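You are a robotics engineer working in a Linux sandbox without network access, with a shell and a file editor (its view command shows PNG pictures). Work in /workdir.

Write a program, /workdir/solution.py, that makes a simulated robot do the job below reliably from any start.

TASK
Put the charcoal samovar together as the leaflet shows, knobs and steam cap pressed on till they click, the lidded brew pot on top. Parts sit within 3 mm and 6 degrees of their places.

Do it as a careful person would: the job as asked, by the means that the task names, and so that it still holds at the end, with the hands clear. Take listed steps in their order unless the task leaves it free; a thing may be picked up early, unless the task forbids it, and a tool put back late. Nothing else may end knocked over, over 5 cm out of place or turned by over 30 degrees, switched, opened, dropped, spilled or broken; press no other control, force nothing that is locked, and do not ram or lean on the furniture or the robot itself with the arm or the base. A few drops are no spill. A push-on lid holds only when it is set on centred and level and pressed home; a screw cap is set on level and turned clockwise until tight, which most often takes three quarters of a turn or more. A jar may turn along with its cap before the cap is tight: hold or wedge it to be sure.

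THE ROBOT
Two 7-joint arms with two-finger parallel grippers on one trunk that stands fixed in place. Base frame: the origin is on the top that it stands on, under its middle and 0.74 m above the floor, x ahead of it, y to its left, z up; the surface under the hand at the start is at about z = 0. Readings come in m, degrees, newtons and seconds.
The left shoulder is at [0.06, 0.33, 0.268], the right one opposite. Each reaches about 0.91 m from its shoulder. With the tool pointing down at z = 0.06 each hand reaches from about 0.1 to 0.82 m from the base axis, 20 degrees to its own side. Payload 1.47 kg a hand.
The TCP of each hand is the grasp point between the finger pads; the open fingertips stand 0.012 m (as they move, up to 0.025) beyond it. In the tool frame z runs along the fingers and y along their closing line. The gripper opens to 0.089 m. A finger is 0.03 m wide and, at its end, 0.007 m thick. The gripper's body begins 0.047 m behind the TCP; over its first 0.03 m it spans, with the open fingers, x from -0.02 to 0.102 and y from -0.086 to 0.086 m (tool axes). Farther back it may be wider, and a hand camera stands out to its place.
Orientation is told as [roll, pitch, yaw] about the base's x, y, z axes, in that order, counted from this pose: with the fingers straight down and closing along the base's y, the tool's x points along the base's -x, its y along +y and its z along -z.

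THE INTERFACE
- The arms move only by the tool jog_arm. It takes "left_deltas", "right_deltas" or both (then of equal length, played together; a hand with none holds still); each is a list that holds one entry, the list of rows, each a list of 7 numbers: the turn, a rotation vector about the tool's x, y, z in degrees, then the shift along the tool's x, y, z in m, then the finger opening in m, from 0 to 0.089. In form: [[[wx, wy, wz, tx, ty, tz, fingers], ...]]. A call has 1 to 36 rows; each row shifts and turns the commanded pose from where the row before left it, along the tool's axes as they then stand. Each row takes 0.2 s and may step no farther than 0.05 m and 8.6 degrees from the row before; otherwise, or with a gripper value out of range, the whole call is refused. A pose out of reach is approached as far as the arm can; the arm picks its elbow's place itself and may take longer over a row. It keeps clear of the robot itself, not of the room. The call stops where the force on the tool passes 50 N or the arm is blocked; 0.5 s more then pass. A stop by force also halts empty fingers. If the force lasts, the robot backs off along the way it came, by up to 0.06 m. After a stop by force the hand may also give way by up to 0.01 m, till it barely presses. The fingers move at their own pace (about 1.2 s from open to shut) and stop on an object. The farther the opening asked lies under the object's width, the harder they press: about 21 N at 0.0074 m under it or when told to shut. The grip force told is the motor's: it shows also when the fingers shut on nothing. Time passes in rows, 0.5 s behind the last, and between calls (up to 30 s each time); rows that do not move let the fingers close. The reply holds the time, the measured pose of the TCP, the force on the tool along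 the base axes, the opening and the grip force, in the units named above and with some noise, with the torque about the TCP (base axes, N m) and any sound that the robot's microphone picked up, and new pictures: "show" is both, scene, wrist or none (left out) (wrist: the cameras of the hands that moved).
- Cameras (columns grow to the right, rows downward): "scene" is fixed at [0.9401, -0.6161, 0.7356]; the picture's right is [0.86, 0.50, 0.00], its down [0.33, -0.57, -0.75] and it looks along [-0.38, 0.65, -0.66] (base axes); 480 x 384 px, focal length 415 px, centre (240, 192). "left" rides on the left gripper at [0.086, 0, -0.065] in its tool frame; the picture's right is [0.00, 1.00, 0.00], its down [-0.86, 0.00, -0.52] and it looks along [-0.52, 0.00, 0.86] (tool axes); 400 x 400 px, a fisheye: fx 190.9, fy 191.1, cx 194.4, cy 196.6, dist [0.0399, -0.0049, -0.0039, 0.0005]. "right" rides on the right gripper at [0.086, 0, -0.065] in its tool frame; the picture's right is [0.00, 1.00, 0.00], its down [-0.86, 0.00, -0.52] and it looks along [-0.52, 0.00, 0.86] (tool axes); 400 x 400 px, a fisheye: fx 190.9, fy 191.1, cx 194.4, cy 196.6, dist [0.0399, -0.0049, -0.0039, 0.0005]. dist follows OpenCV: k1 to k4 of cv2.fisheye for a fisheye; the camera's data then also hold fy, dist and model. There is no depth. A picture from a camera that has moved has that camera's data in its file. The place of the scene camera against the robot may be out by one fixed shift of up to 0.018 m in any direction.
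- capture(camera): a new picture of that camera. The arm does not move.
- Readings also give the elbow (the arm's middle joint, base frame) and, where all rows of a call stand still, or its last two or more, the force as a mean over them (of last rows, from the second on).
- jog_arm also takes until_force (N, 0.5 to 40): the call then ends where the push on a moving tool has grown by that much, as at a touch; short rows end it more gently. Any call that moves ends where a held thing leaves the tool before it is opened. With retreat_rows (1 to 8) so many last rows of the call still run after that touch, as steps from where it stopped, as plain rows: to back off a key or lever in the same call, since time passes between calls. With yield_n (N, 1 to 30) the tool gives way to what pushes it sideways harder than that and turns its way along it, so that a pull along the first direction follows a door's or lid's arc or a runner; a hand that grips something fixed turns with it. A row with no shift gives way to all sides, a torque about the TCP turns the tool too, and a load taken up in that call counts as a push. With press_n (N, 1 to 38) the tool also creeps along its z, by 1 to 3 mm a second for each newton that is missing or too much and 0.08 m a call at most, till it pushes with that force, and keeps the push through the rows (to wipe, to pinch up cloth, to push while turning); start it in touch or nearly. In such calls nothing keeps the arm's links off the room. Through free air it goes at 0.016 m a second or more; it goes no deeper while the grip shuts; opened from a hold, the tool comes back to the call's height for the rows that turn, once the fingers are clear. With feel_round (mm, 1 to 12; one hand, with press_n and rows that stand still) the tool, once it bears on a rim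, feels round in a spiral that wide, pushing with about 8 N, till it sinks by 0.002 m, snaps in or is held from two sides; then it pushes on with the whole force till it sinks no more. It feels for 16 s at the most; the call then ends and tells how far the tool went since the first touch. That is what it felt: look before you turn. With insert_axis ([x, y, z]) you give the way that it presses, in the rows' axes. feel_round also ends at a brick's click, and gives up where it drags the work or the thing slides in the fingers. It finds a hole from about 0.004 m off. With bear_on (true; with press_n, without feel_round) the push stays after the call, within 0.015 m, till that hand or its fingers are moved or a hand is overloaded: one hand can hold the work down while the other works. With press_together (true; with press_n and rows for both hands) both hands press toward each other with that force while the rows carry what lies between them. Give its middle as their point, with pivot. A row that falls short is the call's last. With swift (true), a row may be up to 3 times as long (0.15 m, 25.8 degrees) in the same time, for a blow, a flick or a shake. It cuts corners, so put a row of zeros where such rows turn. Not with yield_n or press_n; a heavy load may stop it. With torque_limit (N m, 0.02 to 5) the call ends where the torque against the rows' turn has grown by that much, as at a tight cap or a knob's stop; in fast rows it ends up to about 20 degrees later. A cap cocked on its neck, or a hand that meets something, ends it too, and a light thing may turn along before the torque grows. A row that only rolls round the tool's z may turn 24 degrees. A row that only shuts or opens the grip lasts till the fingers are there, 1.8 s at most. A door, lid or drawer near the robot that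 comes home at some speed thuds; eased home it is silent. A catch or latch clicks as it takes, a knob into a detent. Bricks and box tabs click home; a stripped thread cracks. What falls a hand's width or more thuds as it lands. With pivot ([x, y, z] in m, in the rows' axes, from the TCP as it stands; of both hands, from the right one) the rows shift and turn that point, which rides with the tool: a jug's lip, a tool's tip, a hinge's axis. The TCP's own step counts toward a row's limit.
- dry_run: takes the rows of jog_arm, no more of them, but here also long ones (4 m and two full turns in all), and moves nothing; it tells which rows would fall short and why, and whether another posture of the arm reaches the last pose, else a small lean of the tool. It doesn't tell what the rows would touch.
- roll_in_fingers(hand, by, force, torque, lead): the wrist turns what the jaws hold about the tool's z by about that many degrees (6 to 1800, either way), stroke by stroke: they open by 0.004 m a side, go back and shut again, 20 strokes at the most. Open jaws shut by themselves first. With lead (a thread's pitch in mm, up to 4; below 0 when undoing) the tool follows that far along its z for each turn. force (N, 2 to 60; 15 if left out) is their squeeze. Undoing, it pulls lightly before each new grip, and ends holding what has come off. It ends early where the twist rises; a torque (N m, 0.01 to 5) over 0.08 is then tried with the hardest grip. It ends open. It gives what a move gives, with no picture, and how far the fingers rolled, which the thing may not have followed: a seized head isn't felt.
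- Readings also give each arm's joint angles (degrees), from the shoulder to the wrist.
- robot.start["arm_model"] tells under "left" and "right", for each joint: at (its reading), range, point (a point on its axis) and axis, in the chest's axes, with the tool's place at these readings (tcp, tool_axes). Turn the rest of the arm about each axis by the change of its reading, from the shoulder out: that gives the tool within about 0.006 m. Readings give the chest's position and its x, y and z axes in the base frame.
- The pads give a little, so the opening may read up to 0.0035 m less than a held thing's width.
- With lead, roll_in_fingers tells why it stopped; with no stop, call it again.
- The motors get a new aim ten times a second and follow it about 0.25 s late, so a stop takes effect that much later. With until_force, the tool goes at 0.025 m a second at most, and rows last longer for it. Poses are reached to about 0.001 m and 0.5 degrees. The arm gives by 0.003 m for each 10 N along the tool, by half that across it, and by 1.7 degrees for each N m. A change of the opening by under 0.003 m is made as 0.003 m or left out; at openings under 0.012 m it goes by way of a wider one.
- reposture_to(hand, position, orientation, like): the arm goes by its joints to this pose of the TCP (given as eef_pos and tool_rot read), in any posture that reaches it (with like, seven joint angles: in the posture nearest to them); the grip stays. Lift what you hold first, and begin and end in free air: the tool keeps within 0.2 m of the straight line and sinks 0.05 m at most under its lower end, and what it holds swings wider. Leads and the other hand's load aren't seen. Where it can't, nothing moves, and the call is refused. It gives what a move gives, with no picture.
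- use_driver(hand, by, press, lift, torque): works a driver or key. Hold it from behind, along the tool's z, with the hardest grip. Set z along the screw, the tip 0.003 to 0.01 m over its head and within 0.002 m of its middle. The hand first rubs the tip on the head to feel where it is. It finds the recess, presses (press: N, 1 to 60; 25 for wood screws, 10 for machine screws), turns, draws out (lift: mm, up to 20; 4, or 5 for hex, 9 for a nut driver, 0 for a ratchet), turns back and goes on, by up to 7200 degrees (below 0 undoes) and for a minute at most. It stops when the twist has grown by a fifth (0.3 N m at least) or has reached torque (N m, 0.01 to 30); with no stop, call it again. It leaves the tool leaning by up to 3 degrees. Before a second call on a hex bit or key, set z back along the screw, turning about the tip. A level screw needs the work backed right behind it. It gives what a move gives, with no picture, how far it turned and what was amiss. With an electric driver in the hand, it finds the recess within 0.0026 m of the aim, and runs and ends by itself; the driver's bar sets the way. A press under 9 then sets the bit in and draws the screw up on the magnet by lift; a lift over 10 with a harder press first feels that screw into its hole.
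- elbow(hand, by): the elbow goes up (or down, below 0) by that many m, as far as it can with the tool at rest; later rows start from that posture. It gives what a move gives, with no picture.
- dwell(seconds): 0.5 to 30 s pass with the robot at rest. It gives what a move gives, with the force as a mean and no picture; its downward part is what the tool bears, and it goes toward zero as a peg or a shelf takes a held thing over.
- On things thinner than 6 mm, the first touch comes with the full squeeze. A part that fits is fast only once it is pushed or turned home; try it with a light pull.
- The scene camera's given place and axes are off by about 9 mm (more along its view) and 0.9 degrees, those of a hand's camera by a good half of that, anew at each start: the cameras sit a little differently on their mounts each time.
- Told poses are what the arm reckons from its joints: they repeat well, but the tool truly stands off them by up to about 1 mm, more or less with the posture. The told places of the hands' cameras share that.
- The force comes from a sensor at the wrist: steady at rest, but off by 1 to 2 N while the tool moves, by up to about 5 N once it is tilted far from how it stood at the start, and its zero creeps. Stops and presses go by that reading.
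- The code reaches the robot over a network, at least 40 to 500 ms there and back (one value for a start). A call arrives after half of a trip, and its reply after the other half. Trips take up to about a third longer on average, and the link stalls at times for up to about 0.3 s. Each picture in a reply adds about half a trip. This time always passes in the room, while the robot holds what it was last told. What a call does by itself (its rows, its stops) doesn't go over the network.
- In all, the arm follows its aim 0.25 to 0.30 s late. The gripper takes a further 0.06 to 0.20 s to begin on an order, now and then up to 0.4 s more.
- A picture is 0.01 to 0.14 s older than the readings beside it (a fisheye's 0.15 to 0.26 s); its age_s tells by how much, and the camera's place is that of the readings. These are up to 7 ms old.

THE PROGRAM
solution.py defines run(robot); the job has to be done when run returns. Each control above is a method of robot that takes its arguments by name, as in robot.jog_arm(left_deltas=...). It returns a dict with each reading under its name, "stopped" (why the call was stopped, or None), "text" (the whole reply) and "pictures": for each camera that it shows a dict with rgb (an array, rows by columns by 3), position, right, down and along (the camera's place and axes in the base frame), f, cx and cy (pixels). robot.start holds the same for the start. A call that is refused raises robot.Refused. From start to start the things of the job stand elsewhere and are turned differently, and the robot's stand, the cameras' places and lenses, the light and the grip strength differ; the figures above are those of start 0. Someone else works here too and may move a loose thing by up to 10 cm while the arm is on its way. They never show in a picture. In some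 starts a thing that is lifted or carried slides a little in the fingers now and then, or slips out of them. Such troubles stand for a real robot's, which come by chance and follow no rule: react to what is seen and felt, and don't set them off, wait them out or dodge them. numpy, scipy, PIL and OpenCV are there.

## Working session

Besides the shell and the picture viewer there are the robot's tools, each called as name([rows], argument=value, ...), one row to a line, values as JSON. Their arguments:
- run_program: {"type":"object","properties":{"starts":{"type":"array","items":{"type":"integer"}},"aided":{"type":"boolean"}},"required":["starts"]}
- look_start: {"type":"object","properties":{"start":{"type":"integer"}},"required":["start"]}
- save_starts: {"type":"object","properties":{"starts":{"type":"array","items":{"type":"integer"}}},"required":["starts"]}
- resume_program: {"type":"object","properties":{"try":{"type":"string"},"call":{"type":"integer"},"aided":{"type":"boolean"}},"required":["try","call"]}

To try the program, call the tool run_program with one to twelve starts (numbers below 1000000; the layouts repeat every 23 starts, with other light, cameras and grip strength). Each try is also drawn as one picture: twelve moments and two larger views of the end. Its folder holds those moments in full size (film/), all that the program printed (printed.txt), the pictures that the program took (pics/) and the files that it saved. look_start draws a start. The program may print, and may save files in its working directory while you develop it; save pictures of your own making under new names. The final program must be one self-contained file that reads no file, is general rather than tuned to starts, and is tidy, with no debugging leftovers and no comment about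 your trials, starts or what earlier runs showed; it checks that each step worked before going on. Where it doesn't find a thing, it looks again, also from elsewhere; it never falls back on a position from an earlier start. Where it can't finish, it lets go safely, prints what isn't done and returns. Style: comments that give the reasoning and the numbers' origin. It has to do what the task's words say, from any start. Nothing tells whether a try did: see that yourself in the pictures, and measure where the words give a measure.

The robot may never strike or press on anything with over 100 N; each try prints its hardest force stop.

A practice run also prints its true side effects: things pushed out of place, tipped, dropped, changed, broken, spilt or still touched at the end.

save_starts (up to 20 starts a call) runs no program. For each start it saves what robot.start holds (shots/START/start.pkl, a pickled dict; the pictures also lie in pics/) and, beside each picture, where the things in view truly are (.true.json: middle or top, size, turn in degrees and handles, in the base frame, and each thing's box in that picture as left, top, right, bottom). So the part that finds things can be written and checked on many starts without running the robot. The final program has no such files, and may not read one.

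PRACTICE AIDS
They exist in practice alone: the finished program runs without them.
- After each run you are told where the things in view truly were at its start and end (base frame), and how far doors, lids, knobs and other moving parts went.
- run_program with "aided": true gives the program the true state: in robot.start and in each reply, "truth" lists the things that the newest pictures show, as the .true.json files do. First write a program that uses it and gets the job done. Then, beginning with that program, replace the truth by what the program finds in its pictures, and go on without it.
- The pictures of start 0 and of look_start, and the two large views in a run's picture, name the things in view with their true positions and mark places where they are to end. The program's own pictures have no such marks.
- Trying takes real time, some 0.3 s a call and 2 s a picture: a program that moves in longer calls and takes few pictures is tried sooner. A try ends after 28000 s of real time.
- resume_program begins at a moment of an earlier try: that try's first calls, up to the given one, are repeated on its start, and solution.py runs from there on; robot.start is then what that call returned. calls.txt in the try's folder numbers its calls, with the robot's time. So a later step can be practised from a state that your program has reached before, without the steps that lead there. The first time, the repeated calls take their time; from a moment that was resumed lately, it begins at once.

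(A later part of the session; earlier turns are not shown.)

```bash
cd /workdir && cat build.sh; cat src/10_geometry.py src/30_things.py
```

```text
#!/bin/bash
cd /workdir; python3 - <<'P'
import glob
open('sol.py','w').write('\n\n'.join(open(f).read().rstrip('\n')+'\n' for f in sorted(glob.glob('src/*.py'))))
P
"""Puts the charcoal samovar together in the leaflet's order: grips and tap key, flue, ring lid, steam cap and knobs,
crown, brew pot and its lid.

Every thing has a solid model. The hand cameras find it by its colours and place it by its edges, after their mounts
have been corrected on the samovar. A planner picks the arm and the grasp; a part that is tipped over or badly placed
is first put down somewhere better. Each part is lined up by pictures, lowered till it touches, and then checked: by
sight, or by its click. Whatever goes amiss makes the program look again and repeat the step.

Lengths are in m and angles in degrees, unless a comment or the factor MM says otherwise.
"""

from collections import Counter, namedtuple
from contextlib import suppress
from copy import copy
from functools import cache, cached_property
from itertools import pairwise, product

import cv2
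import numpy as np
from scipy import ndimage
from scipy.spatial import KDTree
from scipy.spatial.transform import Rotation

MM = 0.001
X, Y, Z = np.eye(3)


# ---------------------------------------------------------------- geometry

def unit(v):
    return v / np.maximum(np.linalg.norm(v, axis=-1, keepdims=True), 1e-12)


def turn(vector):
    """Rotation matrix of a rotation vector in degrees."""
    return cv2.Rodrigues(np.radians(np.asarray(vector, float)))[0]


def turn_of(matrix):
    """Rotation vector, in degrees, of a rotation matrix."""
    return Rotation.from_matrix(matrix).as_rotvec(degrees=True)


def angle(a, b):
    return np.degrees(np.arccos(np.clip(unit(a) @ unit(b), -1, 1)))


def span(a, b):
    """The distance between points as seen from above."""
    return np.linalg.norm((a - b)[..., :2], axis=-1)


def heading(degrees):
    return turn(Z * degrees) @ X


def bearing(v):
    return np.degrees(np.arctan2(v[1], v[0]))


def swing(a, b):
    """The shortest rotation that takes direction a to direction b."""
    axis = np.cross(a, b)
    if np.linalg.norm(axis) < 1e-9:
        axis = np.cross(a, X if abs(a[0]) < 0.9 else Y)
    return turn(unit(axis) * angle(a, b))


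class Pose:
    """A rigid placement: rotation R, then shift p."""

    def __init__(self, p=(0, 0, 0), R=np.eye(3)):
        self.p, self.R = np.array(p, float), np.array(R, float)

    def __matmul__(self, other):
        return Pose(self(other.p), self.R @ other.R)

    def __call__(self, points):
        return np.asarray(points, float) @ self.R.T + self.p

    @property
    def inv(self):
        return Pose(-self.p @ self.R, self.R.T)

    @property
    def axis(self):
        return self.R[:, 2]

    def shifted(self, by):
        return Pose(self.p + by, self.R)

    def nudged(self, step, about=(0, 0, 0)):
        """Shifted by step[:3] and turned by step[3:], in the outer frame's axes, about a point of its own."""
        R = turn(step[3:]) @ self.R
        return Pose(self(about) + step[:3] - R @ about, R)


# ---------------------------------------------------------------- solid models

WOOD, BRASS, BLACK, BROWN, COPPER, WHITE, BLUE, TIN, FLOOR = range(9)


class Lathe:
    """A solid of revolution. The profile is (radius, height) in mm, counterclockwise round the material;
    a third entry changes the material from that corner on."""

    def __init__(self, material, profile, at=(0, 0, 0), axis=Z):
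        self.frame = Pose(np.array(at) * MM, swing(Z, unit(np.array(axis, float))))
        self.corners = np.array([c[:2] for c in profile]) * MM
        self.materials = []
        for corner in profile[:-1]:
            material = corner[2] if len(corner) > 2 else material
            self.materials.append(material)

    def moved(self, pose):
        lathe = copy(self)
        lathe.frame = pose @ self.frame
        return lathe


class Prism:
    """A convex quadrangle (x, z in mm) drawn out from y0 to y1, then turned by R."""

    def __init__(self, material, polygon, y0, y1, R=np.eye(3)):
        self.material = material
        self.ends = [np.array([(x, y, z) for x, z in polygon]) * MM @ R.T for y in (y0, y1)]
        along = unit(self.ends[1][0] - self.ends[0][0])
        sides = unit(np.cross(along, np.roll(self.ends[0], -1, 0) - self.ends[0]))
        sides *= np.sign(((self.ends[0] - self.ends[0].mean(0)) * sides).sum(1))[:, None]
        self.normals = np.vstack([sides, -along, along])
        self.offsets = (self.normals * np.vstack([self.ends[0], self.ends[0][0], self.ends[1][0]])).sum(1)
        near, far = self.ends
        self.faces = [(near[k - 1], near[k], far[k], far[k - 1]) for k in (1, 2, 3, 0)] + self.ends


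def rod(material, radius, start, end):
    axis = np.subtract(end, start)
    length = np.linalg.norm(axis)
    return Lathe(material, [(0, 0), (radius, 0), (radius, length), (0, length)], start, axis)


def block(material, low, high):
    return Prism(material, [(low[0], low[2]), (high[0], low[2]), (high[0], high[2]), (low[0], high[2])],
                 low[1], high[1])


def spread(length, spacing, least=1):
    """Evenly spaced fractions of a line, none at its ends."""
    n = max(least, int(length / spacing + 0.37))
    return (np.arange(n) + 0.5) / n


class Shape:
    """A union of lathes and prisms that can tell its edges from a viewpoint and be hit by rays."""

    def __init__(self, pieces, spacing=1.5):
        self.pieces, self.spacing = pieces, spacing * MM
        self.prisms = [p for p in pieces if isinstance(p, Prism)]
        cones, rims = [], []
        for lathe in pieces:
            if isinstance(lathe, Lathe):
                self._add_lathe(lathe, cones, rims)
        for prism in self.prisms:
            self._add_prism(prism, rims)
        self.origins = np.array([c[0].p for c in cones]).reshape(-1, 3)
        self.frames = np.array([c[0].R for c in cones]).reshape(-1, 3, 3)
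        self.starts, self.ends, self.slopes = (np.array([c[k] for c in cones]).reshape(-1, 2) for k in (1, 2, 3))
        self.materials = np.array([c[4] for c in cones] + [p.material for p in self.prisms])
        self.rims = [np.concatenate(column) for column in zip(*rims)]
        runs = [spread(np.linalg.norm(c[2] - c[1]), self.spacing) for c in cones]
        self.limb_cone = np.repeat(np.arange(len(cones)), [len(r) for r in runs]).astype(int)
        self.limb_run = np.concatenate(runs + [[]])

    def _add_lathe(self, lathe, cones, rims):
        steps = unit(np.diff(lathe.corners, axis=0))
        slopes = np.column_stack([steps[:, 1], -steps[:, 0]])
        for k, material in enumerate(lathe.materials):
            cones.append((lathe.frame, lathe.corners[k], lathe.corners[k + 1], slopes[k], material))
            r, z = lathe.corners[k]
            if r > 0:
                phi = 2 * np.pi * spread(2 * np.pi * r, self.spacing, 12)
                out = np.column_stack([np.cos(phi), np.sin(phi), 0 * phi]) @ lathe.frame.R.T
                axis = lathe.frame.axis
                sharp = slopes[k] @ slopes[k - 1] < 0.8 or material != lathe.materials[k - 1]
                rims.append((lathe.frame.p + r * out + z * axis, np.cross(axis, out),
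                             *(s[0] * out + s[1] * axis for s in (slopes[k - 1], slopes[k])),
                             np.full(len(phi), sharp)))

    def _add_prism(self, prism, rims):
        n = len(prism.ends[0])
        for k in range(n):
            lines = [(prism.ends[0][k], prism.ends[1][k], (k - 1) % n)]
            lines += [(prism.ends[e][k], prism.ends[e][(k + 1) % n], n + e) for e in (0, 1)]
            for a, b, other in lines:
                run = spread(np.linalg.norm(b - a), self.spacing)[:, None]
                ones = np.ones_like(run)
                rims.append((a + run * (b - a), ones * unit(b - a), ones * prism.normals[k],
                             ones * prism.normals[other], np.full(len(run), True)))

    def edges(self, eye):
        """Points, tangents and validity of all creases and contours, hidden ones included."""
        points, tangents, first, second, sharp = self.rims
        front = [((eye - points) * normal).sum(1) > 0 for normal in (first, second)]
        found = [(points, tangents, (front[0] != front[1]) | (sharp & front[0]))]
        # On a cone the contour lies at the two azimuths where the normal is square to the line of sight.
        local = np.einsum('sij,si->sj', self.frames, eye - self.origins)
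        cosine = (((self.slopes * self.starts).sum(1) - self.slopes[:, 1] * local[:, 2])
                  / (self.slopes[:, 0] * np.hypot(local[:, 0], local[:, 1]) + 1e-12))
        c = self.limb_cone
        step = (self.ends - self.starts)[c]
        place = self.starts[c] + self.limb_run[:, None] * step
        for side in (-1, 1):
            phi = np.arctan2(local[:, 1], local[:, 0]) + side * np.arccos(np.clip(cosine, -1, 1))
            out = (self.frames[:, :, 0] * np.cos(phi)[:, None] + self.frames[:, :, 1] * np.sin(phi)[:, None])[c]
            axis = self.frames[c, :, 2]
            found.append((self.origins[c] + place[:, :1] * out + place[:, 1:] * axis,
                          unit(step[:, :1] * out + step[:, 1:] * axis), np.abs(cosine[c]) < 1))
        return [np.concatenate(column) for column in zip(*found)]

    def cast(self, eye, rays):
        """Distance to the first hit of each ray from the eye (inf for a miss), and the material there."""
        hits = []
        if len(self.origins):
            axes, off = self.frames[:, :, 2], eye - self.origins
            z0, dz = (off * axes).sum(1), rays @ axes.T
            a, b, c = 1 - dz * dz, rays @ off.T - z0 * dz, (off * off).sum(1) - z0 * z0
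            nr, nz = self.slopes.T
            rest = (self.slopes * self.starts).sum(1) - nz * z0
            qa, qb = nr * nr * a - (nz * dz) ** 2, nr * nr * b + rest * nz * dz
            root = np.sqrt(np.maximum(qb * qb - qa * (nr * nr * c - rest * rest), 0))
            t = (-qb + np.array([-1, 1])[:, None, None] * root) / np.where(np.abs(qa) < 1e-14, 1e-14, qa)
            dr = np.sqrt(np.maximum((a * t + 2 * b) * t + c, 0)) - self.starts[:, 0]
            dh = z0 + t * dz - self.starts[:, 1]
            run = nr * dh - nz * dr
            good = (t > 0) & (np.abs(nr * dr + nz * dh) < 1e-6) & (run >= 0)
            good &= run <= np.linalg.norm(self.ends - self.starts, axis=1)
            hits.append(np.where(good, t, np.inf).min(0))
        for prism in self.prisms:
            speed = rays @ prism.normals.T + 1e-15
            t = (prism.offsets - prism.normals @ eye) / speed
            enter, leave = np.where(speed < 0, t, 0).max(1), np.where(speed > 0, t, np.inf).min(1)
            hits.append(np.where((enter < leave) & (enter > 0), enter, np.inf)[:, None])
        hits = np.hstack(hits)
        distance = hits.min(1)
        return distance, np.where(np.isfinite(distance), self.materials[hits.argmin(1)], -1)

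    def skin(self, spacing):
        """Points about that far apart on all faces, with their normals, areas and materials."""
        patches = []
        for origin, frame, start, end, slope, material in zip(self.origins, self.frames, self.starts, self.ends,
                                                              self.slopes, self.materials):
            length = np.linalg.norm(end - start)
            runs = spread(length, spacing)
            for k, (r, z) in enumerate(start + runs[:, None] * (end - start)):
                phi = 2 * np.pi * (spread(2 * np.pi * r, spacing, 4) + 0.382 * (k + len(patches)))
                out = np.column_stack([np.cos(phi), np.sin(phi), 0 * phi]) @ frame.T
                patches.append((origin + r * out + z * frame[:, 2], slope[0] * out + slope[1] * frame[:, 2],
                                2 * np.pi * r * length / len(runs), material))
        for prism in self.prisms:
            for (a, b, c, d), normal in zip(prism.faces, prism.normals):
                u = spread(np.linalg.norm(b - a), spacing)[:, None, None]
                v = spread(np.linalg.norm(d - a), spacing)[None, :, None]
                points = ((1 - v) * (a + u * (b - a)) + v * (d + u * (c - d))).reshape(-1, 3)
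                patches.append((points, np.tile(normal, (len(points), 1)),
                                np.linalg.norm(np.cross(c - a, d - b)) / 2, prism.material))
        counts = np.array([len(patch[0]) for patch in patches])
        points, normals, areas, materials = zip(*patches)
        return np.vstack(points), np.vstack(normals), np.repeat(areas / counts, counts), np.repeat(materials, counts)
# ---------------------------------------------------------------- the things of the job
# All sizes are in mm and were fitted to the edges in close pictures. A part's origin is the middle of its
# underside, with z up as it is to sit and x and y as the samovar's.

def sphere_points(n):
    z = 2 * (np.arange(n) + 0.5) / n - 1
    phi = np.arange(n) * np.pi * (3 - np.sqrt(5))
    return np.column_stack([np.sqrt(1 - z * z) * np.cos(phi), np.sqrt(1 - z * z) * np.sin(phi), z])


SIGHTS = sphere_points(200)


class Kind:
    """What all things of one kind share. period: the turn about z after which it looks the same, 0 if round.
    reversible: it looks the same end over end. cloud: surface points to keep the hand off."""

    def __init__(self, name, pieces, spacing, period=0, reversible=False):
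        self.name, self.period, self.reversible = name, period, reversible
        self.shape = Shape(pieces, spacing)
        self.cloud = np.vstack([self.shape.skin(2.5 * spacing * MM)[0], self.shape.rims[0][::2]])
        self.low, self.high = self.cloud.min(0), self.cloud.max(0)
        self.middle = Z * (self.low[2] + self.high[2]) / 2
        self.radius = np.linalg.norm(self.cloud - self.middle, axis=1).max()

    @cached_property
    def dots(self):
        """A few hundred surface points, their materials, and the area each shows to each of the SIGHTS."""
        points, normals, areas, materials = self.shape.skin(np.sqrt(self.shape.skin(self.radius)[2].sum() / 300))
        shown = []
        for sight in SIGHTS:
            eye = self.middle + sight
            reach = np.linalg.norm(points - eye, axis=1)
            first = self.shape.cast(eye, (points - eye) / reach[:, None])[0]
            shown.append(np.maximum(normals @ sight, 0) * areas * (first > reach - 0.0003))
        shown = np.array(shown, np.float32)
        used = shown.max(0) > 0
        return points[used], materials[used], shown[:, used]


class Thing:
    """A thing of some kind where it is believed to be."""

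    def __init__(self, kind, pose):
        self.kind, self.pose = kind, pose

    @property
    def middle(self):
        return self.pose(self.kind.middle)

    @property
    def cloud(self):
        return self.pose(self.kind.cloud)

    @property
    def tipped(self):
        return (abs(self.pose.axis[2]) if self.kind.reversible else self.pose.axis[2]) < 0.7

    @property
    def aloft(self):
        return self.cloud[:, 2].min() > 0.05

    def cast(self, eye, rays):
        """Distance to the first hit of each ray (inf for a miss), and the material there."""
        distance, material = np.full(len(rays), np.inf), np.full(len(rays), -1)
        off = self.middle - eye
        near = np.flatnonzero(off @ off - np.maximum(rays @ off, 0) ** 2 < (self.kind.radius + MM) ** 2)
        for batch in np.array_split(near, len(near) // 4000 + 1) if len(near) else ():
            distance[batch], material[batch] = self.kind.shape.cast(self.pose.inv(eye), rays[batch] @ self.pose.R)
        return distance, material


def samovar_body():
    return [Lathe(BRASS, [(0, 18), (32, 18), (22, 32), (22, 52), (39.3, 62.6), (57.9, 87.3), (58.5, 109.5),
                          (57.2, 127.3), (50.5, 143), (52, 147), (52, 150), (46.6, 150, TIN), (52, 120), (49, 90),
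                          (42, 66.4), (19.5, 66.4), (19.5, 81), (18.9, 81), (16.4, 73), (16.4, 66.4), (0, 66.4)])]


def samovar_fittings():
    """The square plate on its four feet, the tap at -y and the two forks with their notched seats."""
    pieces = [block(BRASS, (-47.4, -47.4, 13), (47.4, 47.4, 18.5)),
              Lathe(BRASS, [(0, 67), (9.75, 67), (9.75, 90), (6.5, 90), (5.7, 87.5, BLACK), (5.7, 70), (0, 70)],
                    (0, -88, 0)),
              rod(BRASS, 3.2, (0, -40, 73.5), (0, -81, 73.5)), rod(BRASS, 3.7, (0, -95, 80.4), (0, -109.7, 70.6)),
              rod(BRASS, 3.7, (0, -109.7, 70.6), (0, -110.6, 57))]
    pieces += [Lathe(BRASS, [(0, 0), (5.5, 0), (8, 4), (8, 9.5), (6.5, 13), (0, 13)], (x, y, 0))
               for x, y in product((-40, 40), repeat=2)]
    for R in (np.eye(3), turn(Z * 180)):
        for y in (-23.5, 23.5):
            pieces.append(rod(BRASS, 2.6, R @ (50, y, 120), R @ (95.2, y, 120)))
            pieces += [Prism(BRASS, [(inner, 120), (outer, 120), (outer, 135), (inner, 130)], y - 2, y + 2, R)
                       for inner, outer in ((84.5, 80.1), (91.5, 95.9))]
    return pieces


def tube(material, inner, outer, low, high, at=(0, 0, 0), axis=Z):
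    return Lathe(material, [(inner, low), (outer, low), (outer, high), (inner, high), (inner, low)], at, axis)


BODY = Kind('samovar body', samovar_body(), 2)
FITTINGS = Kind('foot, tap and forks', samovar_fittings(), 2)
SAMOVAR = Kind('samovar', samovar_body() + samovar_fittings(), 2, period=360)
GRIP = Kind('wooden grip', [
    Lathe(BRASS, [(0, -27.5), (3, -27.5), (3, -20, BROWN), (6, -20), (9, -15), (9, 15), (6, 20), (3, 20, BRASS),
                  (3, 27.5), (0, 27.5)])], 1.2, reversible=True)
KEY = Kind('tap key', [
    Lathe(BRASS, [(0, 0), (2.8, 0), (4.5, 2), (4.5, 17.5), (9, 17.5), (9, 20), (3.6, 22), (0, 22)]),
    *[tube(BRASS, 3.3, 6.9, -2.9, 2.9, (x, 0, 38.2 + z), Y) for x, z in ((9, 0), (-9, 0), (0, 8.2), (0, -8.2))]],
    1, period=180)
FLUE = Kind('flue', [
    Lathe(COPPER, [(12.8, 0), (14.8, 0), (16, 2), (16, 118), (14.8, 120), (12.8, 120, BLACK), (12.8, 0)])],
    2, reversible=True)
PINS = Kind('pins and vent', [*[rod(BRASS, 1.5, (x, 0, 14.5), (x, 0, 21)) for x in (40, -40)],
                              rod(BRASS, 3.4, (0, 40, 14.5), (0, 40, 21.2))], 0.8)
LID = Kind('ring lid', [
    Lathe(BRASS, [(19, 0), (43, 0), (46, 7), (53, 7), (54, 8.5), (54, 10), (42.4, 14), (21.6, 17.6), (21.6, 32),
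                  (16.5, 32), (16.5, 3.4), (19, 0)]), *PINS.shape.pieces], 1.5, period=360)
CAP = Kind('steam cap', [
    Lathe(BRASS, [(5, 0), (8.2, 0), (8.4, 14), (7.1, 16), (3, 17.7), (0, 17.7), (0, 10, BLACK), (5, 10), (5, 0)])], 0.8)
KNOB = Kind('lid knob', [
    Lathe(BLACK, [(3, 0), (7.8, 0), (8.4, 9), (9.4, 14.3), (9.2, 18.2), (7.9, 19.7), (3, 21), (0, 21), (0, 10), (3, 10),
                  (3, 0)])], 0.8)
CROWN = Kind('crown', [
    Lathe(BRASS, [(18.5, 0), (21.9, 0), (21.9, 5.6), (29, 23.3), (29, 34), (24.4, 34), (22.6, 30), (22.6, 24),
                  (16.5, 24), (16.5, 3), (18.5, 0)])], 1.5)
POT = Kind('brew pot', [
    Lathe(WHITE, [(0, 0), (21.2, 0), (22.5, 11.3), (26.6, 19.9), (28.9, 25.2, BLUE), (28.9, 33, WHITE), (28.6, 39.8),
                  (21.1, 52), (15.6, 52, BLACK), (15.6, 46), (24, 30), (15, 8), (0, 8)]),
    rod(WHITE, 5, (-24, 0, 20.4), (-39.6, 0, 31)), rod(WHITE, 3.3, (-39.6, 0, 31), (-47.9, 0, 50.2)),
    *[rod(WHITE, 2.9, (a[0], 0, a[1]), (b[0], 0, b[1]))
      for a, b in pairwise([(23, 44.6), (42.8, 45.2), (46.6, 32.8), (42.7, 25.9), (26, 21)])]], 1.5, period=360)
POT_LID = Kind('pot lid', [
    Lathe(WHITE, [(0, 0), (13, 0), (15, 2), (15, 7), (20, 7), (20, 9), (12, 12), (5.5, 13.5, BLUE), (6.8, 16),
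                  (6.8, 24.5), (4, 26), (0, 26)])], 1.2)

BOARD_HALF, BOARD_TOP = (120, 145), 10
BOARD = Kind('board', [block(WOOD, (-BOARD_HALF[0], -BOARD_HALF[1], 0), (*BOARD_HALF, BOARD_TOP))], 3, period=180)
BOARD.cloud = BOARD.shape.rims[0]  # its top counts as ground
KEY_HOLDER = np.array([70, 90, 0])
FIXTURES = Kind('holders and rails', [
    tube(WOOD, 16.3, 21.3, 10, 22, (-70, 90, 0)), tube(WOOD, 4.8, 10, 10, 29, KEY_HOLDER),
    *[block(WOOD, (x - 2.6, -110, 10), (x + 2.6, -80.5, 15)) for x in (-62.5, -37.5, 37.5, 62.5)]], 2)
LEAFLET = Kind('leaflet', [
    block(WHITE, (-210, -96.5, 0), (210, 96.5, 1)),
    Prism(WHITE, [(-96.5, 0), (-93, 0), (34, 263), (31, 265)], -210, 210, turn(Z * 90))], 5, period=360)
```

```bash
cd /workdir && cat src/40_sight.py
```

```text
# ---------------------------------------------------------------- pictures

# Where things may lie: the part of the table top between the robot's feet and the far edge, x and y in m.
FAR_EDGE = 0.73
FIELD = np.array([(0.25, -0.58), (FAR_EDGE + 0.05, 0.52)])

# Colour clusters, measured on sample pictures under many lights. A colour is log R, log R/G and log G/B, less the
# same for the table's wood in that picture, which takes out the exposure and the colour cast.
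# Each row: material, share, mean, and the lower triangle of the Cholesky factor of the scatter.
CLUSTERS = [
    (WOOD, 0.89, (0.03, -0.01, -0.01), (0.103, -0.025, 0.029, -0.010, 0.041, 0.041)),
    (WOOD, 0.11, (-0.34, 0.05, 0.03), (0.173, -0.014, 0.038, -0.019, 0.042, 0.043)),
    (FLOOR, 1.00, (-0.10, 0.17, 0.25), (0.099, -0.026, 0.030, -0.021, 0.028, 0.043)),
    (BRASS, 0.37, (-0.03, 0.06, 0.34), (0.220, -0.099, 0.057, -0.132, 0.146, 0.156)),
    (BRASS, 0.35, (-0.35, 0.26, 0.78), (0.136, -0.024, 0.092, -0.076, 0.174, 0.157)),
    (BRASS, 0.18, (-0.54, 0.29, 0.78), (0.199, -0.031, 0.098, -0.030, 0.190, 0.207)),
    (BRASS, 0.09, (-0.87, 0.50, 1.03), (0.251, -0.065, 0.104, 0.281, -0.071, 0.184)),
    (BLACK, 0.49, (-1.11, -0.10, -0.20), (0.600, -0.032, 0.047, -0.046, 0.021, 0.053)),
    (BLACK, 0.33, (-1.19, 0.09, 0.03), (0.637, -0.047, 0.082, 0.006, 0.139, 0.113)),
    (BLACK, 0.18, (-2.02, 0.48, 0.03), (0.498, 0.125, 0.245, 0.327, -0.185, 0.122)),
    (BROWN, 0.73, (-0.56, 0.30, 0.17), (0.248, -0.108, 0.085, -0.116, 0.076, 0.103)),
    (BROWN, 0.27, (-1.00, 0.42, 0.40), (0.241, -0.078, 0.107, -0.015, 0.125, 0.194)),
    (COPPER, 0.32, (-0.23, 0.36, 0.29), (0.217, -0.175, 0.138, -0.198, 0.144, 0.075)),
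    (COPPER, 0.68, (-0.27, 0.67, 0.73), (0.108, -0.019, 0.051, -0.027, 0.083, 0.075)),
    (WHITE, 0.78, (0.16, -0.16, -0.29), (0.116, -0.021, 0.032, -0.023, 0.031, 0.033)),
    (WHITE, 0.22, (-0.29, -0.04, -0.15), (0.260, -0.035, 0.062, -0.041, 0.089, 0.051)),
    (BLUE, 1.00, (-0.78, -0.13, -0.45), (0.482, 0.031, 0.137, 0.150, 0.155, 0.077)),
    (TIN, 1.00, (-1.53, -0.08, -0.11), (0.491, -0.018, 0.069, -0.019, 0.059, 0.087))]


def tones(rgb):
    """The 8 keeps the grain of dark pixels from swamping their colour."""
    red, green, blue = np.moveaxis(np.log(rgb + np.float32(8)), -1, 0)
    return np.stack([red, red - green, green - blue], -1)


def likelihoods(colours):
    """The density of each colour under each material; the small constant stands for glints and reflections."""
    density = np.full((FLOOR + 1, len(colours)), 0.003, np.float32)
    for material, share, mean, (a, b, c, d, e, f) in CLUSTERS:
        z = (colours - np.float32(mean)) @ np.linalg.inv([(a, 0, 0), (b, c, 0), (d, e, f)]).T.astype(np.float32)
        density[material] += share / (15.7 * a * c * f) * np.exp(-0.5 * np.minimum((z * z).sum(1), 60))
    return density


def sample(image, pixels):
    """Bilinear values of an image at pixel positions of any array shape."""
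    flat = pixels.reshape(-1, 2).astype(np.float32)
    grid = np.resize(flat, (len(flat) // 1024 + 1, 1024, 2)) if len(flat) else np.zeros((1, 1, 2), np.float32)
    values = cv2.remap(image, grid, None, cv2.INTER_LINEAR, borderMode=cv2.BORDER_REPLICATE)
    return values.reshape(-1, *image.shape[2:])[:len(flat)].reshape(pixels.shape[:-1] + image.shape[2:])


def lattice(low, high, step):
    """The points of a plane grid, as an array of rows by columns by (first, second coordinate)."""
    return np.stack(np.meshgrid(*(np.arange(a, b, step) for a, b in zip(low, high))), -1)


def at_height(points, z):
    return np.concatenate([points[..., :2], np.full((*points.shape[:-1], 1), z)], -1)


class Camera:
    """How a hand camera truly sits, against where it is told to be."""

    def __init__(self):
        self.mount = Pose()


class View:
    """One picture of a hand camera, with the pose and the opening of that hand."""

    def __init__(self, picture, camera, tool, width):
        self.camera, self.tool, self.hand = camera, tool, hand_at(round(width, 4))
        u, _, vt = np.linalg.svd(np.column_stack([picture[k] for k in ('right', 'down', 'along')]))
        self.told = Pose(picture['position'], u @ vt)
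        self.rgb = picture['rgb']
        self.image = self.rgb.astype(np.float32)
        self.size = np.array(self.rgb.shape[1::-1])
        self.focal = np.array([picture['f'], picture['fy']], np.float32)
        self.centre = np.array([picture['cx'], picture['cy']], np.float32)
        self.dist = [float(k) for k in picture['dist']]

    @property
    def pose(self):
        return self.told @ self.camera.mount

    def stretch(self, theta):
        k, t = self.dist, theta * theta
        return 1 + t * (k[0] + t * (k[1] + t * (k[2] + t * k[3])))

    def pixels_of(self, local):
        """Where points given in the camera's own axes appear."""
        r = np.sqrt(local[..., 0] ** 2 + local[..., 1] ** 2) + 1e-9
        theta = np.minimum(np.arctan2(r, local[..., 2]), 1.6)
        return local[..., :2] * (theta * self.stretch(theta) / r)[..., None] * self.focal + self.centre

    def project(self, points):
        return self.pixels_of(self.pose.inv(points))

    def rays(self, pixels):
        m = (pixels - self.centre) / self.focal
        theta = r = np.maximum(np.linalg.norm(m, axis=-1, keepdims=True), 1e-12)
        for _ in range(4):
            theta = r / self.stretch(theta)
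        return np.concatenate([m * np.sin(theta) / r, np.cos(theta)], -1) @ self.pose.R.T

    def shows(self, pixels):
        """The lens lights a circle of some 210 px; its rim is dim and smeared."""
        inside = (pixels > 3).all(-1) & (pixels < self.size - 4).all(-1)
        return inside & (np.linalg.norm(pixels - self.centre, axis=-1) < 200)

    def hand_depth(self, rays):
        return self.hand.cast(self.tool.inv(self.pose.p), rays @ self.tool.R)

    def depth(self, rays, things):
        """How far each ray goes before the hand or one of the things stops it."""
        return np.min([self.hand_depth(rays)] + [thing.cast(self.pose.p, rays)[0] for thing in things], 0)

    @cached_property
    def wood(self):
        """The colour of the table: the median over the pixels that look at it, of those that could be wood."""
        pixels = lattice((0, 0), self.size, 5).reshape(-1, 2)
        rays = self.rays(pixels)
        spots = self.pose.p[:2] + rays[:, :2] * self.pose.p[2] / np.maximum(-rays[:, 2:], 0.01)
        colours = tones(sample(self.image, pixels))
        # Under any light the wood has log G/B between 0.2 and 0.5; brass lies above, white and black below.
        good = self.shows(pixels) & (abs(colours[:, 2] - 0.36) < 0.24) & (colours[:, 0] > 4)
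        table = good & (spots > (0.1, -0.6)).all(1) & (spots < (FAR_EDGE, 0.5)).all(1)
        return np.median(colours[table if table.sum() > 50 else good if good.any() else slice(None)], 0)


# ---------------------------------------------------------------- finding things by their colours

class Evidence:
    """What the colours in a picture say about a further thing, given those that are known.
    With a centre and a radius, only the part of the picture round that ball is used."""

    def __init__(self, view, things, centre=None, radius=None):
        self.view, self.pose = view, view.pose
        low, high = np.zeros(2), view.size
        if centre is not None:
            outline = view.project(centre + radius * SIGHTS)
            low, high = np.clip(outline.min(0), 0, high - 2), np.clip(outline.max(0), 2, high)
        self.step = 1 if np.prod(high - low) < 150 ** 2 else 1.6
        self.corner = np.floor(low).astype(np.float32)
        pixels = lattice(self.corner, np.maximum(high, self.corner + 2), self.step)
        self.rows, self.columns = pixels.shape[:2]
        pixels = pixels.reshape(-1, 2)
        self.rays = view.rays(pixels)
        self.density = likelihoods(tones(sample(view.image, pixels)) - view.wood)
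        # Where nothing is known, it is mostly wood, beyond the table the floor, and now and then anything else.
        spots = self.pose.p[0] + self.rays[:, 0] * self.pose.p[2] / np.maximum(-self.rays[:, 2], 0.01)
        self.rival = (0.6 * self.density[WOOD] + np.where(spots > FAR_EDGE - 0.01, 0.4, 0.01) * self.density[FLOOR]
                      + 0.01 * self.density.sum(0) + 0.004)
        self.depth = np.where(view.shows(pixels), view.hand_depth(self.rays), 0)
        self.depth[np.isfinite(self.depth)] = 0
        for thing in things:
            self.explain(thing)

    def explain(self, thing):
        """From now on the thing hides what is behind it, and its own colour is no news in front of it."""
        distance, material = thing.cast(self.pose.p, self.rays)
        hit = np.flatnonzero(distance < self.depth)
        self.depth[hit] = distance[hit] + 0.002
        if thing.kind is LEAFLET:  # printed in all colours
            self.rival[hit] = self.density[:, hit].max(0)
        else:
            self.rival[hit] = np.maximum(self.density[material[hit], hit], 0.3 * self.rival[hit])
        self.__dict__.pop('odds', None)

    @cached_property
    def odds(self):
        """From -1, surely not that material, to 1."""
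        return (self.density - self.rival) / (self.density + self.rival)

    def read(self, local, materials):
        """The odds at points given in the camera's axes, 0 where they can't be seen, and whether they can."""
        column, row = np.moveaxis((self.view.pixels_of(local) - self.corner) / self.step + 0.5, -1, 0)
        inside = (column >= 0) & (column < self.columns) & (row >= 0) & (row < self.rows)
        index = (row.astype(int) * self.columns + column.astype(int)) * inside
        seen = inside & (np.einsum('...i,...i', local, local) < self.depth[index] ** 2)
        return self.odds[materials, index] * seen, seen


def likeness(kind, middles, turns, evidence):
    """For each guess of where the thing's middle is and how it is turned: the odds summed over the area that it
    would cover in the pictures, and that area. Both are solid angles."""
    points, materials, shown = kind.dots
    points = (points - kind.middle).astype(np.float32)
    score, area = np.zeros((2, len(middles)))
    for e in evidence:
        sight = np.einsum('nij,ni->nj', turns, e.pose.p - middles)
        weight = shown[(sight @ SIGHTS.T).argmax(1)]
        local = points @ (turns.transpose(0, 2, 1) @ e.pose.R).astype(np.float32)
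        odds, seen = e.read(local + e.pose.inv(middles).astype(np.float32)[:, None], materials)
        near = 1 / (sight * sight).sum(1)
        score += (weight * odds).sum(1) * near
        area += (weight * seen).sum(1) * near
    return score, area


def climb(kind, middles, turns, evidence, leeway, ground=None, rounds=9, keep=4):
    """Improve all guesses side by side by a pattern search whose steps shrink from the leeway, dropping the worst
    as it goes. With a ground, each guess is let down onto it. Gives things, the best first."""

    def moved(steps):
        n, tries = steps.shape[:2]
        R = Rotation.from_rotvec(steps[..., 3:].reshape(-1, 3), degrees=True).as_matrix() @ np.repeat(turns, tries, 0)
        p = (middles[:, None] + steps[..., :3]).reshape(-1, 3)
        if ground:
            points = (kind.dots[0] - kind.middle) @ R.transpose(0, 2, 1) + p[:, None]
            p[:, 2] += (ground(points) - points[..., 2]).max(1)
        return p.reshape(n, tries, 3), R.reshape(n, tries, 3, 3), likeness(kind, p, R, evidence)[0].reshape(n, tries)

    middles, turns, scores = (a[:, 0] for a in moved(np.zeros((len(middles), 1, 6))))
    axes = np.diag(leeway)[(leeway > 0) & ((np.arange(6) != 2) | (ground is None))]
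    for k in range(rounds):
        order = np.argsort(-scores)[:max(keep, int(20 * 0.65 ** k))]
        middles, turns, scores = middles[order], turns[order], scores[order]
        steps = axes * 0.78 ** k
        probes = moved(np.tile(np.vstack([steps, -steps]), (len(order), 1, 1)))
        ahead, behind = np.split(probes[2], 2, 1)
        bend = np.maximum(2 * scores[:, None] - ahead - behind, 0.5 * abs(ahead - behind) + 1e-12)
        leap = moved(((0.5 * (ahead - behind) / bend) @ steps)[:, None] * np.array([0.5, 1])[:, None])
        options = [np.concatenate([a[:, None], b, c], 1) for a, b, c in zip((middles, turns, scores), probes, leap)]
        middles, turns, scores = (a[np.arange(len(order)), options[2].argmax(1)] for a in options)
    return [Thing(kind, Pose(middles[i] - turns[i] @ kind.middle, turns[i])) for i in np.argsort(-scores)]


def match(thing, evidence):
    """The thing's summed odds, and their mean over what should be seen of it: near 1 if it is there."""
    score, area = likeness(thing.kind, thing.middle[None], thing.pose.R[None], evidence)
    return score[0], score[0] / (area[0] + 1e-4)


# ---------------------------------------------------------------- fitting things by their edges

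def outline(thing, view, others):
    """The thing's edges that show in the view: points, pixels, directions along and across, and weights."""
    shape, pose, eye = thing.kind.shape, thing.pose, view.pose.p
    points, tangents, valid = shape.edges(pose.inv(eye))
    points, tangents = pose(points[valid]), tangents[valid] @ pose.R.T
    pixels = view.project(points)
    run = (view.project(points + 0.1 * shape.spacing * tangents) - pixels) * 10
    length, distance = np.linalg.norm(run, axis=1), np.linalg.norm(points - eye, axis=1)
    keep = view.shows(pixels) & (length > 0.2)
    keep[keep] = thing.cast(eye, unit(points[keep] - eye))[0] > distance[keep] - 0.0003
    points, pixels, along, length, distance = points[keep], pixels[keep], unit(run[keep]), length[keep], distance[keep]
    across = along[:, ::-1] * (1, -1)
    sides = [view.rays(pixels + s * across) for s in (-1.5, 1.5)]
    keep = np.minimum(*(view.depth(rays, others) for rays in sides)) > distance - 0.001
    # An edge between two materials is sure to show; one within a material only by the shading.
    border = np.not_equal(*(thing.cast(eye, rays)[1] for rays in sides))
    weights = np.minimum(length, 1.5) / 1.5 * np.where(border, 1, 0.25)
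    return points[keep], pixels[keep], along[keep], across[keep], weights[keep]


def find_edges(view, pixels, along, across, reach):
    """The offset (px) of the nearby colour step across each model edge, and how clear it is, from 0 to 1."""
    offsets = np.arange(-reach - 1.25, reach + 1.3, 0.5)
    line = pixels[:, None] + offsets[:, None] * across[:, None]
    profile = sum(sample(view.image, line + k * along[:, None]) for k in (-1, 0, 1)) / 3
    step = np.linalg.norm(profile[:, 3:] - profile[:, :-3], axis=2)
    offsets = offsets[2:-3] + 0.25
    before, here, after = step[:, :-2], step[:, 1:-1], step[:, 2:]
    peaks = here * (here >= before) * (here > after)
    best = np.arange(len(step)), (peaks * np.exp(-0.85 * (offsets / reach) ** 2)).argmax(1)
    fine = 0.25 * (before - after)[best] / np.minimum((before - 2 * here + after)[best], -1e-6)
    # Grain gives steps of up to some 10 grey levels; 35 is a plain edge.
    return offsets[best[1]] + np.clip(fine, -0.25, 0.25), np.minimum(peaks[best] / 35, 1) * (peaks[best] > 10)


def support(thing, views, others):
    """The share of the thing's edges that lie on edges in the pictures, and how much edge (px) was in view."""
    found = total = 0.0
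    for view in views:
        _, pixels, along, across, weights = outline(thing, view, others)
        offsets, clarity = find_edges(view, pixels, along, across, 2)
        found += (weights * clarity * np.exp(-0.5 * (offsets / 0.7) ** 2)).sum()
        total += weights.sum()
    return found / (total + 1), 1.5 * total


def fit(thing, views, others, leeway, reaches=(4, 3, 2, 1.5), axes=np.eye(3), pivot=None, calibrate=False):
    """The thing moved so that its edges lie on those in the pictures. leeway tells how far it may well be off,
    along (m) and about (degrees) the axes, which run through its middle or a pivot in its own frame.
    With calibrate, the mounts of the cameras are corrected as well."""
    thing, pivot = Thing(thing.kind, thing.pose), thing.kind.middle if pivot is None else pivot
    cameras = list(dict.fromkeys(view.camera for view in views)) if calibrate else []
    # The mounts are said to be off by about 5 mm and half a degree.
    prior = np.maximum(np.concatenate([leeway] + [[0.006] * 3 + [0.8] * 3] * len(cameras)), 1e-7)
    gone = np.zeros(len(prior))
    for reach in reaches:
        slopes, errors, weights = [], [], []
        for view in views:
            points, pixels, along, across, weight = outline(thing, view, others)
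            offsets, clarity = find_edges(view, pixels, along, across, reach)
            pull = np.column_stack([((view.project(points + 1e-5 * way) - pixels) * across).sum(1) / 1e-5
                                    for way in (X, Y, Z)])
            slope = [pull @ axes, np.radians(np.cross(points - thing.pose(pivot), pull)) @ axes]
            for camera in cameras:
                own = -view.told.R * (camera is view.camera)
                slope += [pull @ own, np.radians(np.cross(points - view.pose.p, pull)) @ own]
            slopes.append(np.hstack(slope) * prior)
            errors.append(offsets)
            weights.append(weight * clarity ** 2)
        slope, error, weight = np.vstack(slopes), np.concatenate(errors), np.concatenate(weights)
        scale, step = max(0.5, reach / 3), np.zeros(len(prior))
        for _ in range(6):
            # Geman-McClure weights drop the wrong edges; neighbours err together, so four count as one.
            w = weight / (1 + ((error - slope @ step) / scale) ** 2) ** 2 / (4 * scale ** 2)
            step = np.linalg.solve((slope.T * w) @ slope + np.eye(len(prior)), (slope.T * w) @ error - gone)
        gone += step
        step = (step * prior).reshape(-1, 6)
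        thing.pose = thing.pose.nudged((step[0].reshape(2, 3) @ axes.T).ravel(), pivot)
        for camera, change in zip(cameras, step[1:]):
            camera.mount = camera.mount.nudged(change)
    return thing
```

```bash
cd /workdir && cat src/45_find.py
```

```text
# ---------------------------------------------------------------- finding the things

def level(shift, twist):
    """The leeway of a thing that stands upright at a known height."""
    return np.array([shift, shift, 0, 0, 0, twist], float)


def loose(shift, twist):
    return np.array([shift] * 3 + [twist] * 3, float)


def find_standing(kind, evidence, low, high, step, yaws):
    """The best place for a thing that stands on the table, from a grid of places and the yaws."""
    spots = at_height(lattice(low, high, step).reshape(-1, 2), kind.middle[2])
    middles = np.repeat(spots, len(yaws), 0)
    turns = np.tile([turn(Z * yaw) for yaw in yaws], (len(spots), 1, 1))
    return climb(kind, middles, turns, evidence, level(0.6 * step, 6 * (len(yaws) > 1)), keep=1)[0]


def spun(thing, yaw):
    """The thing turned about its own axis."""
    return Thing(thing.kind, thing.pose @ Pose(R=turn(Z * yaw)))


def find_samovar(kind, views, others, near, calibrate=False):
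    """The samovar, as far as it is built, within a good 10 cm of a place. With calibrate, the mounts of the cameras
    are corrected on it. The round body comes first, since the thin forks can't be matched till all else is right."""
    evidence = [Evidence(view, others) for view in views]
    body = find_standing(BODY if calibrate else kind, evidence, near[:2] - 0.12, near[:2] + 0.13, 0.02, [0])
    body = fit(Thing(BODY, body.pose), views, others, level(0.02, 0), (16, 12, 10, 8, 6, 5, 4, 3), calibrate=calibrate)
    evidence = [Evidence(view, others, body.middle, kind.radius) for view in views]
    samovar = max((spun(Thing(kind, body.pose), yaw) for yaw in range(0, 360, 2)), key=lambda s: match(s, evidence))
    off_axis = Kind('', [p for p in kind.shape.pieces if isinstance(p, Prism) or span(p.frame.p, 0) > 0.005], 2)

    def borne_out(option):
        share, length = support(Thing(off_axis, option.pose), views, others + [option])
        return (share - 0.3) * length

    # Colour finds the square foot. Which of its sides have the forks, the tap and the key, only edges tell for sure.
    samovar = max((fit(spun(samovar, yaw), views, others, level(0.002, 3), (5, 3, 2)) for yaw in range(0, 360, 90)),
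                  key=borne_out)
    return fit(samovar, views, others, level(0.005, 3), (5, 4, 3, 2, 2, 1.5, 1.5), calibrate=calibrate)


def find_leaflet(evidence, others):
    """It stands between the arms and faces away from the robot."""
    leaflet = find_standing(LEAFLET, evidence, (0.12, -0.2), (0.36, 0.2), 0.04, range(60, 121, 15))
    # Its printed frame makes rival edges, so the fit is begun from several places.
    views = [e.view for e in evidence]
    fits = [fit(Thing(LEAFLET, leaflet.pose.nudged(np.array([x, y, 0, 0, 0, yaw]))), views, others, level(0.03, 8),
                (12, 8, 5, 3, 2)) for x, y, yaw in ((0, 0, 0), (0.01, 0.02, 4), (0.01, -0.02, -4))]
    return max(fits, key=lambda thing: support(thing, views, others)[0])


def find_boards(evidence, others):
    """Wood on wood shows by its edges alone, where a board is some 20 % lighter than the table. The wood in the
    pictures is laid flat, and on either side of the robot the rectangle with the clearest such sides is a board."""
    cell, views, boards = 0.002, [e.view for e in evidence], []
    for side in (-1, 1):
        corner = np.array([0.52 - 0.32, side * 0.27 - 0.32])
        points = at_height(lattice(corner, corner + 0.639, cell), BOARD_TOP * MM)
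        slopes, count = 0, 0
        for e in evidence:
            odds, seen = e.read(e.pose.inv(points), WOOD)
            wood = ndimage.binary_erosion(seen & (odds > -0.3), iterations=2)
            flat = tones(sample(e.view.image, e.view.project(points)))[..., 0]
            slopes, count = slopes + np.stack(np.gradient(flat, axis=(1, 0))) * wood, count + wood
        slopes = np.clip(slopes / (count + 0.5), -0.06, 0.06)
        size, best = slopes.shape[1:], (-1, None)
        half = np.round(np.array(BOARD_HALF) * MM / cell).astype(int)
        for yaw in np.arange(0, 180, 1.5):
            warp = cv2.getRotationMatrix2D((size[1] / 2, size[0] / 2), yaw, 1)
            score = 0
            for k, normal in enumerate(turn(Z * yaw).T[:2]):
                across = cv2.warpAffine(np.float32(normal[0] * slopes[0] + normal[1] * slopes[1]), warp, size)
                edge = (1, 2 * half[1]) if k == 0 else (2 * half[0], 1)
                rise = cv2.blur(across, edge, borderType=cv2.BORDER_CONSTANT)
                score = score + sum(np.roll(np.maximum(s * rise, 0) ** 0.5, s * half[k], 1 - k) for s in (1, -1))
            score[:half[1]] = score[-half[1]:] = score[:, :half[0]] = score[:, -half[0]:] = 0
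            row, column = np.unravel_index(score.argmax(), size)
            spot = corner + cell * cv2.invertAffineTransform(warp) @ (column, row, 1)
            best = max(best, (score.max(), Pose([*spot, 0], turn(Z * yaw))), key=lambda b: b[0])
        boards.append(fit(Thing(BOARD, best[1]), views, others, level(0.003, 1), (3, 2)))
    return boards


def find_fixtures(boards, views, others):
    """The holders and rails are on one of the boards, one way round or the other."""
    guesses = [spun(Thing(FIXTURES, board.pose), yaw) for board in boards for yaw in (0, 180)]
    return max(guesses, key=lambda guess: support(guess, views, others)[0])


def rest_turns(kind):
    """Ways in which a part may be turned to start a search from: upright, upside down and lying."""
    tips = [np.eye(3)] + [turn(X * 180)] * (not kind.reversible)
    turns = [tip @ turn(Z * yaw) for tip in tips for yaw in range(0, kind.period or 1, 20)]
    return np.array(turns + [turn(Z * yaw) @ turn(X * 90) @ turn(Z * roll)
                             for yaw in range(0, 180 if kind.reversible else 360, 20)
                             for roll in range(0, kind.period or 1, 45)])


def search(kind, spot, evidence, shift, ground):
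    """The ways in which a part may lie near the spot, by colour, the best first."""
    turns = rest_turns(kind)
    spots = spot + shift * np.array([(0, 0, 0), X, Y, -X, -Y])
    return climb(kind, np.repeat(spots, len(turns), 0), np.tile(turns, (len(spots), 1, 1)), evidence,
                 loose(shift, 14), ground)


def sightings(kind, evidence, scene, count):
    """The places where most pictures agree on the part's colour: at the heights where its middle can be on the
    table, and, as it may have fallen there, anywhere in or on the samovar."""
    cell, found = 0.004, []
    material = np.bincount(kind.dots[1], kind.dots[2].sum(0)).argmax()
    standing = kind.high[2] - kind.middle[2]
    table, axis = at_height(lattice(*FIELD, cell), 0), scene.samovar.pose.p[:2]
    layers = [table + Z * (scene.ground(table)[..., None] + height)
              for height in {round(min(kind.high[1], standing), 2), round(standing, 2)}]
    layers += [at_height(lattice(axis - 0.12, axis + 0.12, cell), z) for z in np.arange(0.1, scene.top + 0.04, 0.012)]
    for points in layers:
        odds, seen = np.sum([e.read(e.pose.inv(points).astype(np.float32), material) for e in evidence], 0)
        # A patch of the part's own size counts, a wider field of its colour does not.
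        votes, size = np.maximum(odds + 0.5 * seen, 0) / (seen + 3), min(kind.high[1], 0.025) / cell
        votes = ndimage.gaussian_filter(votes, 0.5 * size) - ndimage.gaussian_filter(votes, 2.5 * size)
        peaks = (votes == ndimage.maximum_filter(votes, 7)) & (votes > 0.05) & (points[..., 0] < FAR_EDGE + 0.008)
        found += zip(votes[peaks], points[peaks])
    best = []
    for vote, point in sorted(found, key=lambda f: -f[0]):
        if len(best) < count and all(np.linalg.norm((point - other) * (1, 1, 0.3)) > 0.015 for _, other in best):
            best.append((vote, point))
    return best


def pin_down(part, views, others):
    """Colour places a part to a few mm, but a large one that lies on the samovar, brass on brass, only to 1 cm."""
    if part.aloft and part.kind.radius > 0.025:
        part = fit(part, views, others, loose(0.006, 10), (8, 6, 5))
    return fit(part, views, others, loose(0.003, 10), (5, 4, 3, 2, 1.5))


def merit(thing, evidence, others):
    """How well the pictures bear the thing out, by its edges and its colours: over 0.4 if it is there.
    In the dark body, or brass on brass, it is enough that the colours do not speak against it."""
    colours = match(thing, evidence)[1] / 0.3 + 0.7 * thing.aloft
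    return support(thing, [e.view for e in evidence], others)[0] * np.clip(colours, 0, 1)


def find_part(kind, evidence, scene, ruled_out=(), least=0.4):
    """The part at the best of its sightings, or None. A true find is worth about 1, a false one up to 0.7."""
    best, most, others = None, least, scene.things()
    for vote, spot in sightings(kind, evidence, scene, 6 + len(ruled_out)):
        if any(np.linalg.norm(spot - other) < 0.015 for other in ruled_out):
            continue
        near = [e for e in evidence if e.view.shows(e.view.project(spot))]
        part = search(kind, spot, near, 0.002 + 0.2 * kind.radius, scene.ground if spot[2] < 0.09 else None)[0]
        # The key's empty holder has the size of the cap and nearly its colour.
        mimic = kind is CAP and span(part.middle, scene.fixtures.pose(KEY_HOLDER * MM)) < 0.012
        if match(part, near)[1] > 0.1 and part.middle[0] < FAR_EDGE + 0.008 and not mimic:
            part = pin_down(part, [e.view for e in near], others)
            if (value := merit(part, near, others) + 0.5 * vote) > most:
                best, most = part, value
        if most > 0.95:
            break
    return best


def turned_about_middle(thing, R):
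    return Thing(thing.kind, thing.pose.nudged(np.r_[0, 0, 0, turn_of(R)], thing.kind.middle))


def difference(thing, pose):
    """How far (m) and by how many degrees the thing is off a pose, its symmetries allowed for."""
    kind, R = thing.kind, pose.R.T @ thing.pose.R
    tilt = angle(R[:, 2], Z)
    if kind.period:
        tilt = min(np.linalg.norm(turn_of(R @ turn(Z * yaw))) for yaw in range(0, 360, kind.period))
    return np.linalg.norm(thing.middle - pose(kind.middle)), min(tilt, 180 - tilt) if kind.reversible else tilt


def with_pins_found(lid, views, others):
    """The lid turned so that its pins and vent, brass on brass and too small for colour, lie on edges."""
    yaws = np.arange(0, 360, 2)
    shares = [support(spun(Thing(PINS, lid.pose), yaw), views, others + [lid])[0] for yaw in yaws]
    return spun(lid, yaws[np.argmax(shares)])


def let_down(part, ground):
    """A part that is nearly on the ground rests on it."""
    gap = (part.cloud[:, 2] - ground(part.cloud)).min()
    return Thing(part.kind, part.pose.shifted(-Z * gap * (abs(gap) < 0.0025)))


def examine(guess, views, others, ground):
    """How a part lies that is thought to be near the guess, from close views; and the merit of that."""
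    kind = guess.kind
    evidence = [Evidence(view, others, guess.middle, 1.5 * kind.radius + 0.015) for view in views]
    finds = search(kind, guess.middle, evidence, 0.002 + 0.2 * kind.radius, None if guess.aloft else ground)
    # Colour hardly tells one end from the other, and of the chunky knobs and cap not even where the axis is.
    options = finds + [turned_about_middle(found, turn(found.pose.R[:, 1] * 180)) for found in finds]
    if kind in (KNOB, CAP):
        options += [turned_about_middle(finds[0], R @ finds[0].pose.R.T) for R in rest_turns(kind)]
    guesses = []
    for option in options:
        if all(difference(option, other.pose)[1] > 25 for other in guesses):
            guesses.append(option)
    if kind is POT:
        guesses.append(spun(guesses[0], 180))

    def worth(thing):
        return support(thing, views, others)[0] + 0.5 * match(thing, evidence)[1]

    part = max((pin_down(start, views, others) for start in guesses + [guess]), key=worth)
    if kind is LID:
        part = fit(with_pins_found(part, views, others), views, others, loose(0.001, 2), (2, 1.5))
    # One that is nearly on end stands exactly so, unless that fits clearly worse.
    end = Z * np.sign(part.pose.axis[2])
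    upright = turned_about_middle(part, swing(part.pose.axis, end)) if angle(part.pose.axis, end) < 10 else part
    part, upright = (fit(let_down(option, ground), views, others, level(0.002, 3), (2, 1.5))
                     for option in (part, upright))
    part = upright if worth(upright) > worth(part) - 0.04 else part
    # A round part is counted as turned so that its y axis is level, which gives it a level closing line.
    return part if kind.period else spun(part, bearing(part.pose.R[2])), merit(part, evidence, others)


def find_load(held, view, others, lifted):
    """Where a part sits in the fingers, and the support for that. One picture tells little of its distance, so all
    but one way of shifting must be known. The pads fix it along the closing line. Till it is lifted, the ground fixes
    its height. After that it can only sink and swing, which is believed if it fits clearly better than staying put.
    The outline of a small, round part hardly shows a swing, and its reflections feign one; so little is allowed."""
    tool, pivot = view.tool, held.pose.inv(view.tool(Z * 0.015))
    line = tool.R[:, 1]
    forward = unit(np.cross(line, Z))
    axes = np.column_stack([forward, line, np.cross(forward, line)])
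    spin = 3 * (held.kind.period == 360)
    if not lifted:
        part = fit(held, [view], others, np.array([2 * MM, 0.3 * MM, 0.2 * MM, 0.5, 1, spin]), axes=axes, pivot=pivot)
        return part, support(part, [view], others)[0]
    options = [(held, support(held, [view], others)[0])]
    twists, swung = ((0, -9, 9), 4) if held.kind.radius > 0.025 else ((0,), 1.5)
    leeway = np.array([0.5 * MM, 0.3 * MM, 2.5 * MM, 0.5, swung, spin])
    for sink, twist in product((0, 0.005), twists):
        slid = Thing(held.kind, held.pose.nudged(np.r_[-sink * axes[:, 2], twist * line], pivot))
        part = fit(slid, [view], others, leeway, axes=axes, pivot=pivot)
        share, length = support(part, [view], others)
        options.append((part, share - (1.3 + 0.7 * bool(sink or twist)) / np.sqrt(length + 1)))
    best = max(options, key=lambda option: option[1])
    return best if best[0].middle[2] < held.middle[2] + MM else options[0]
```

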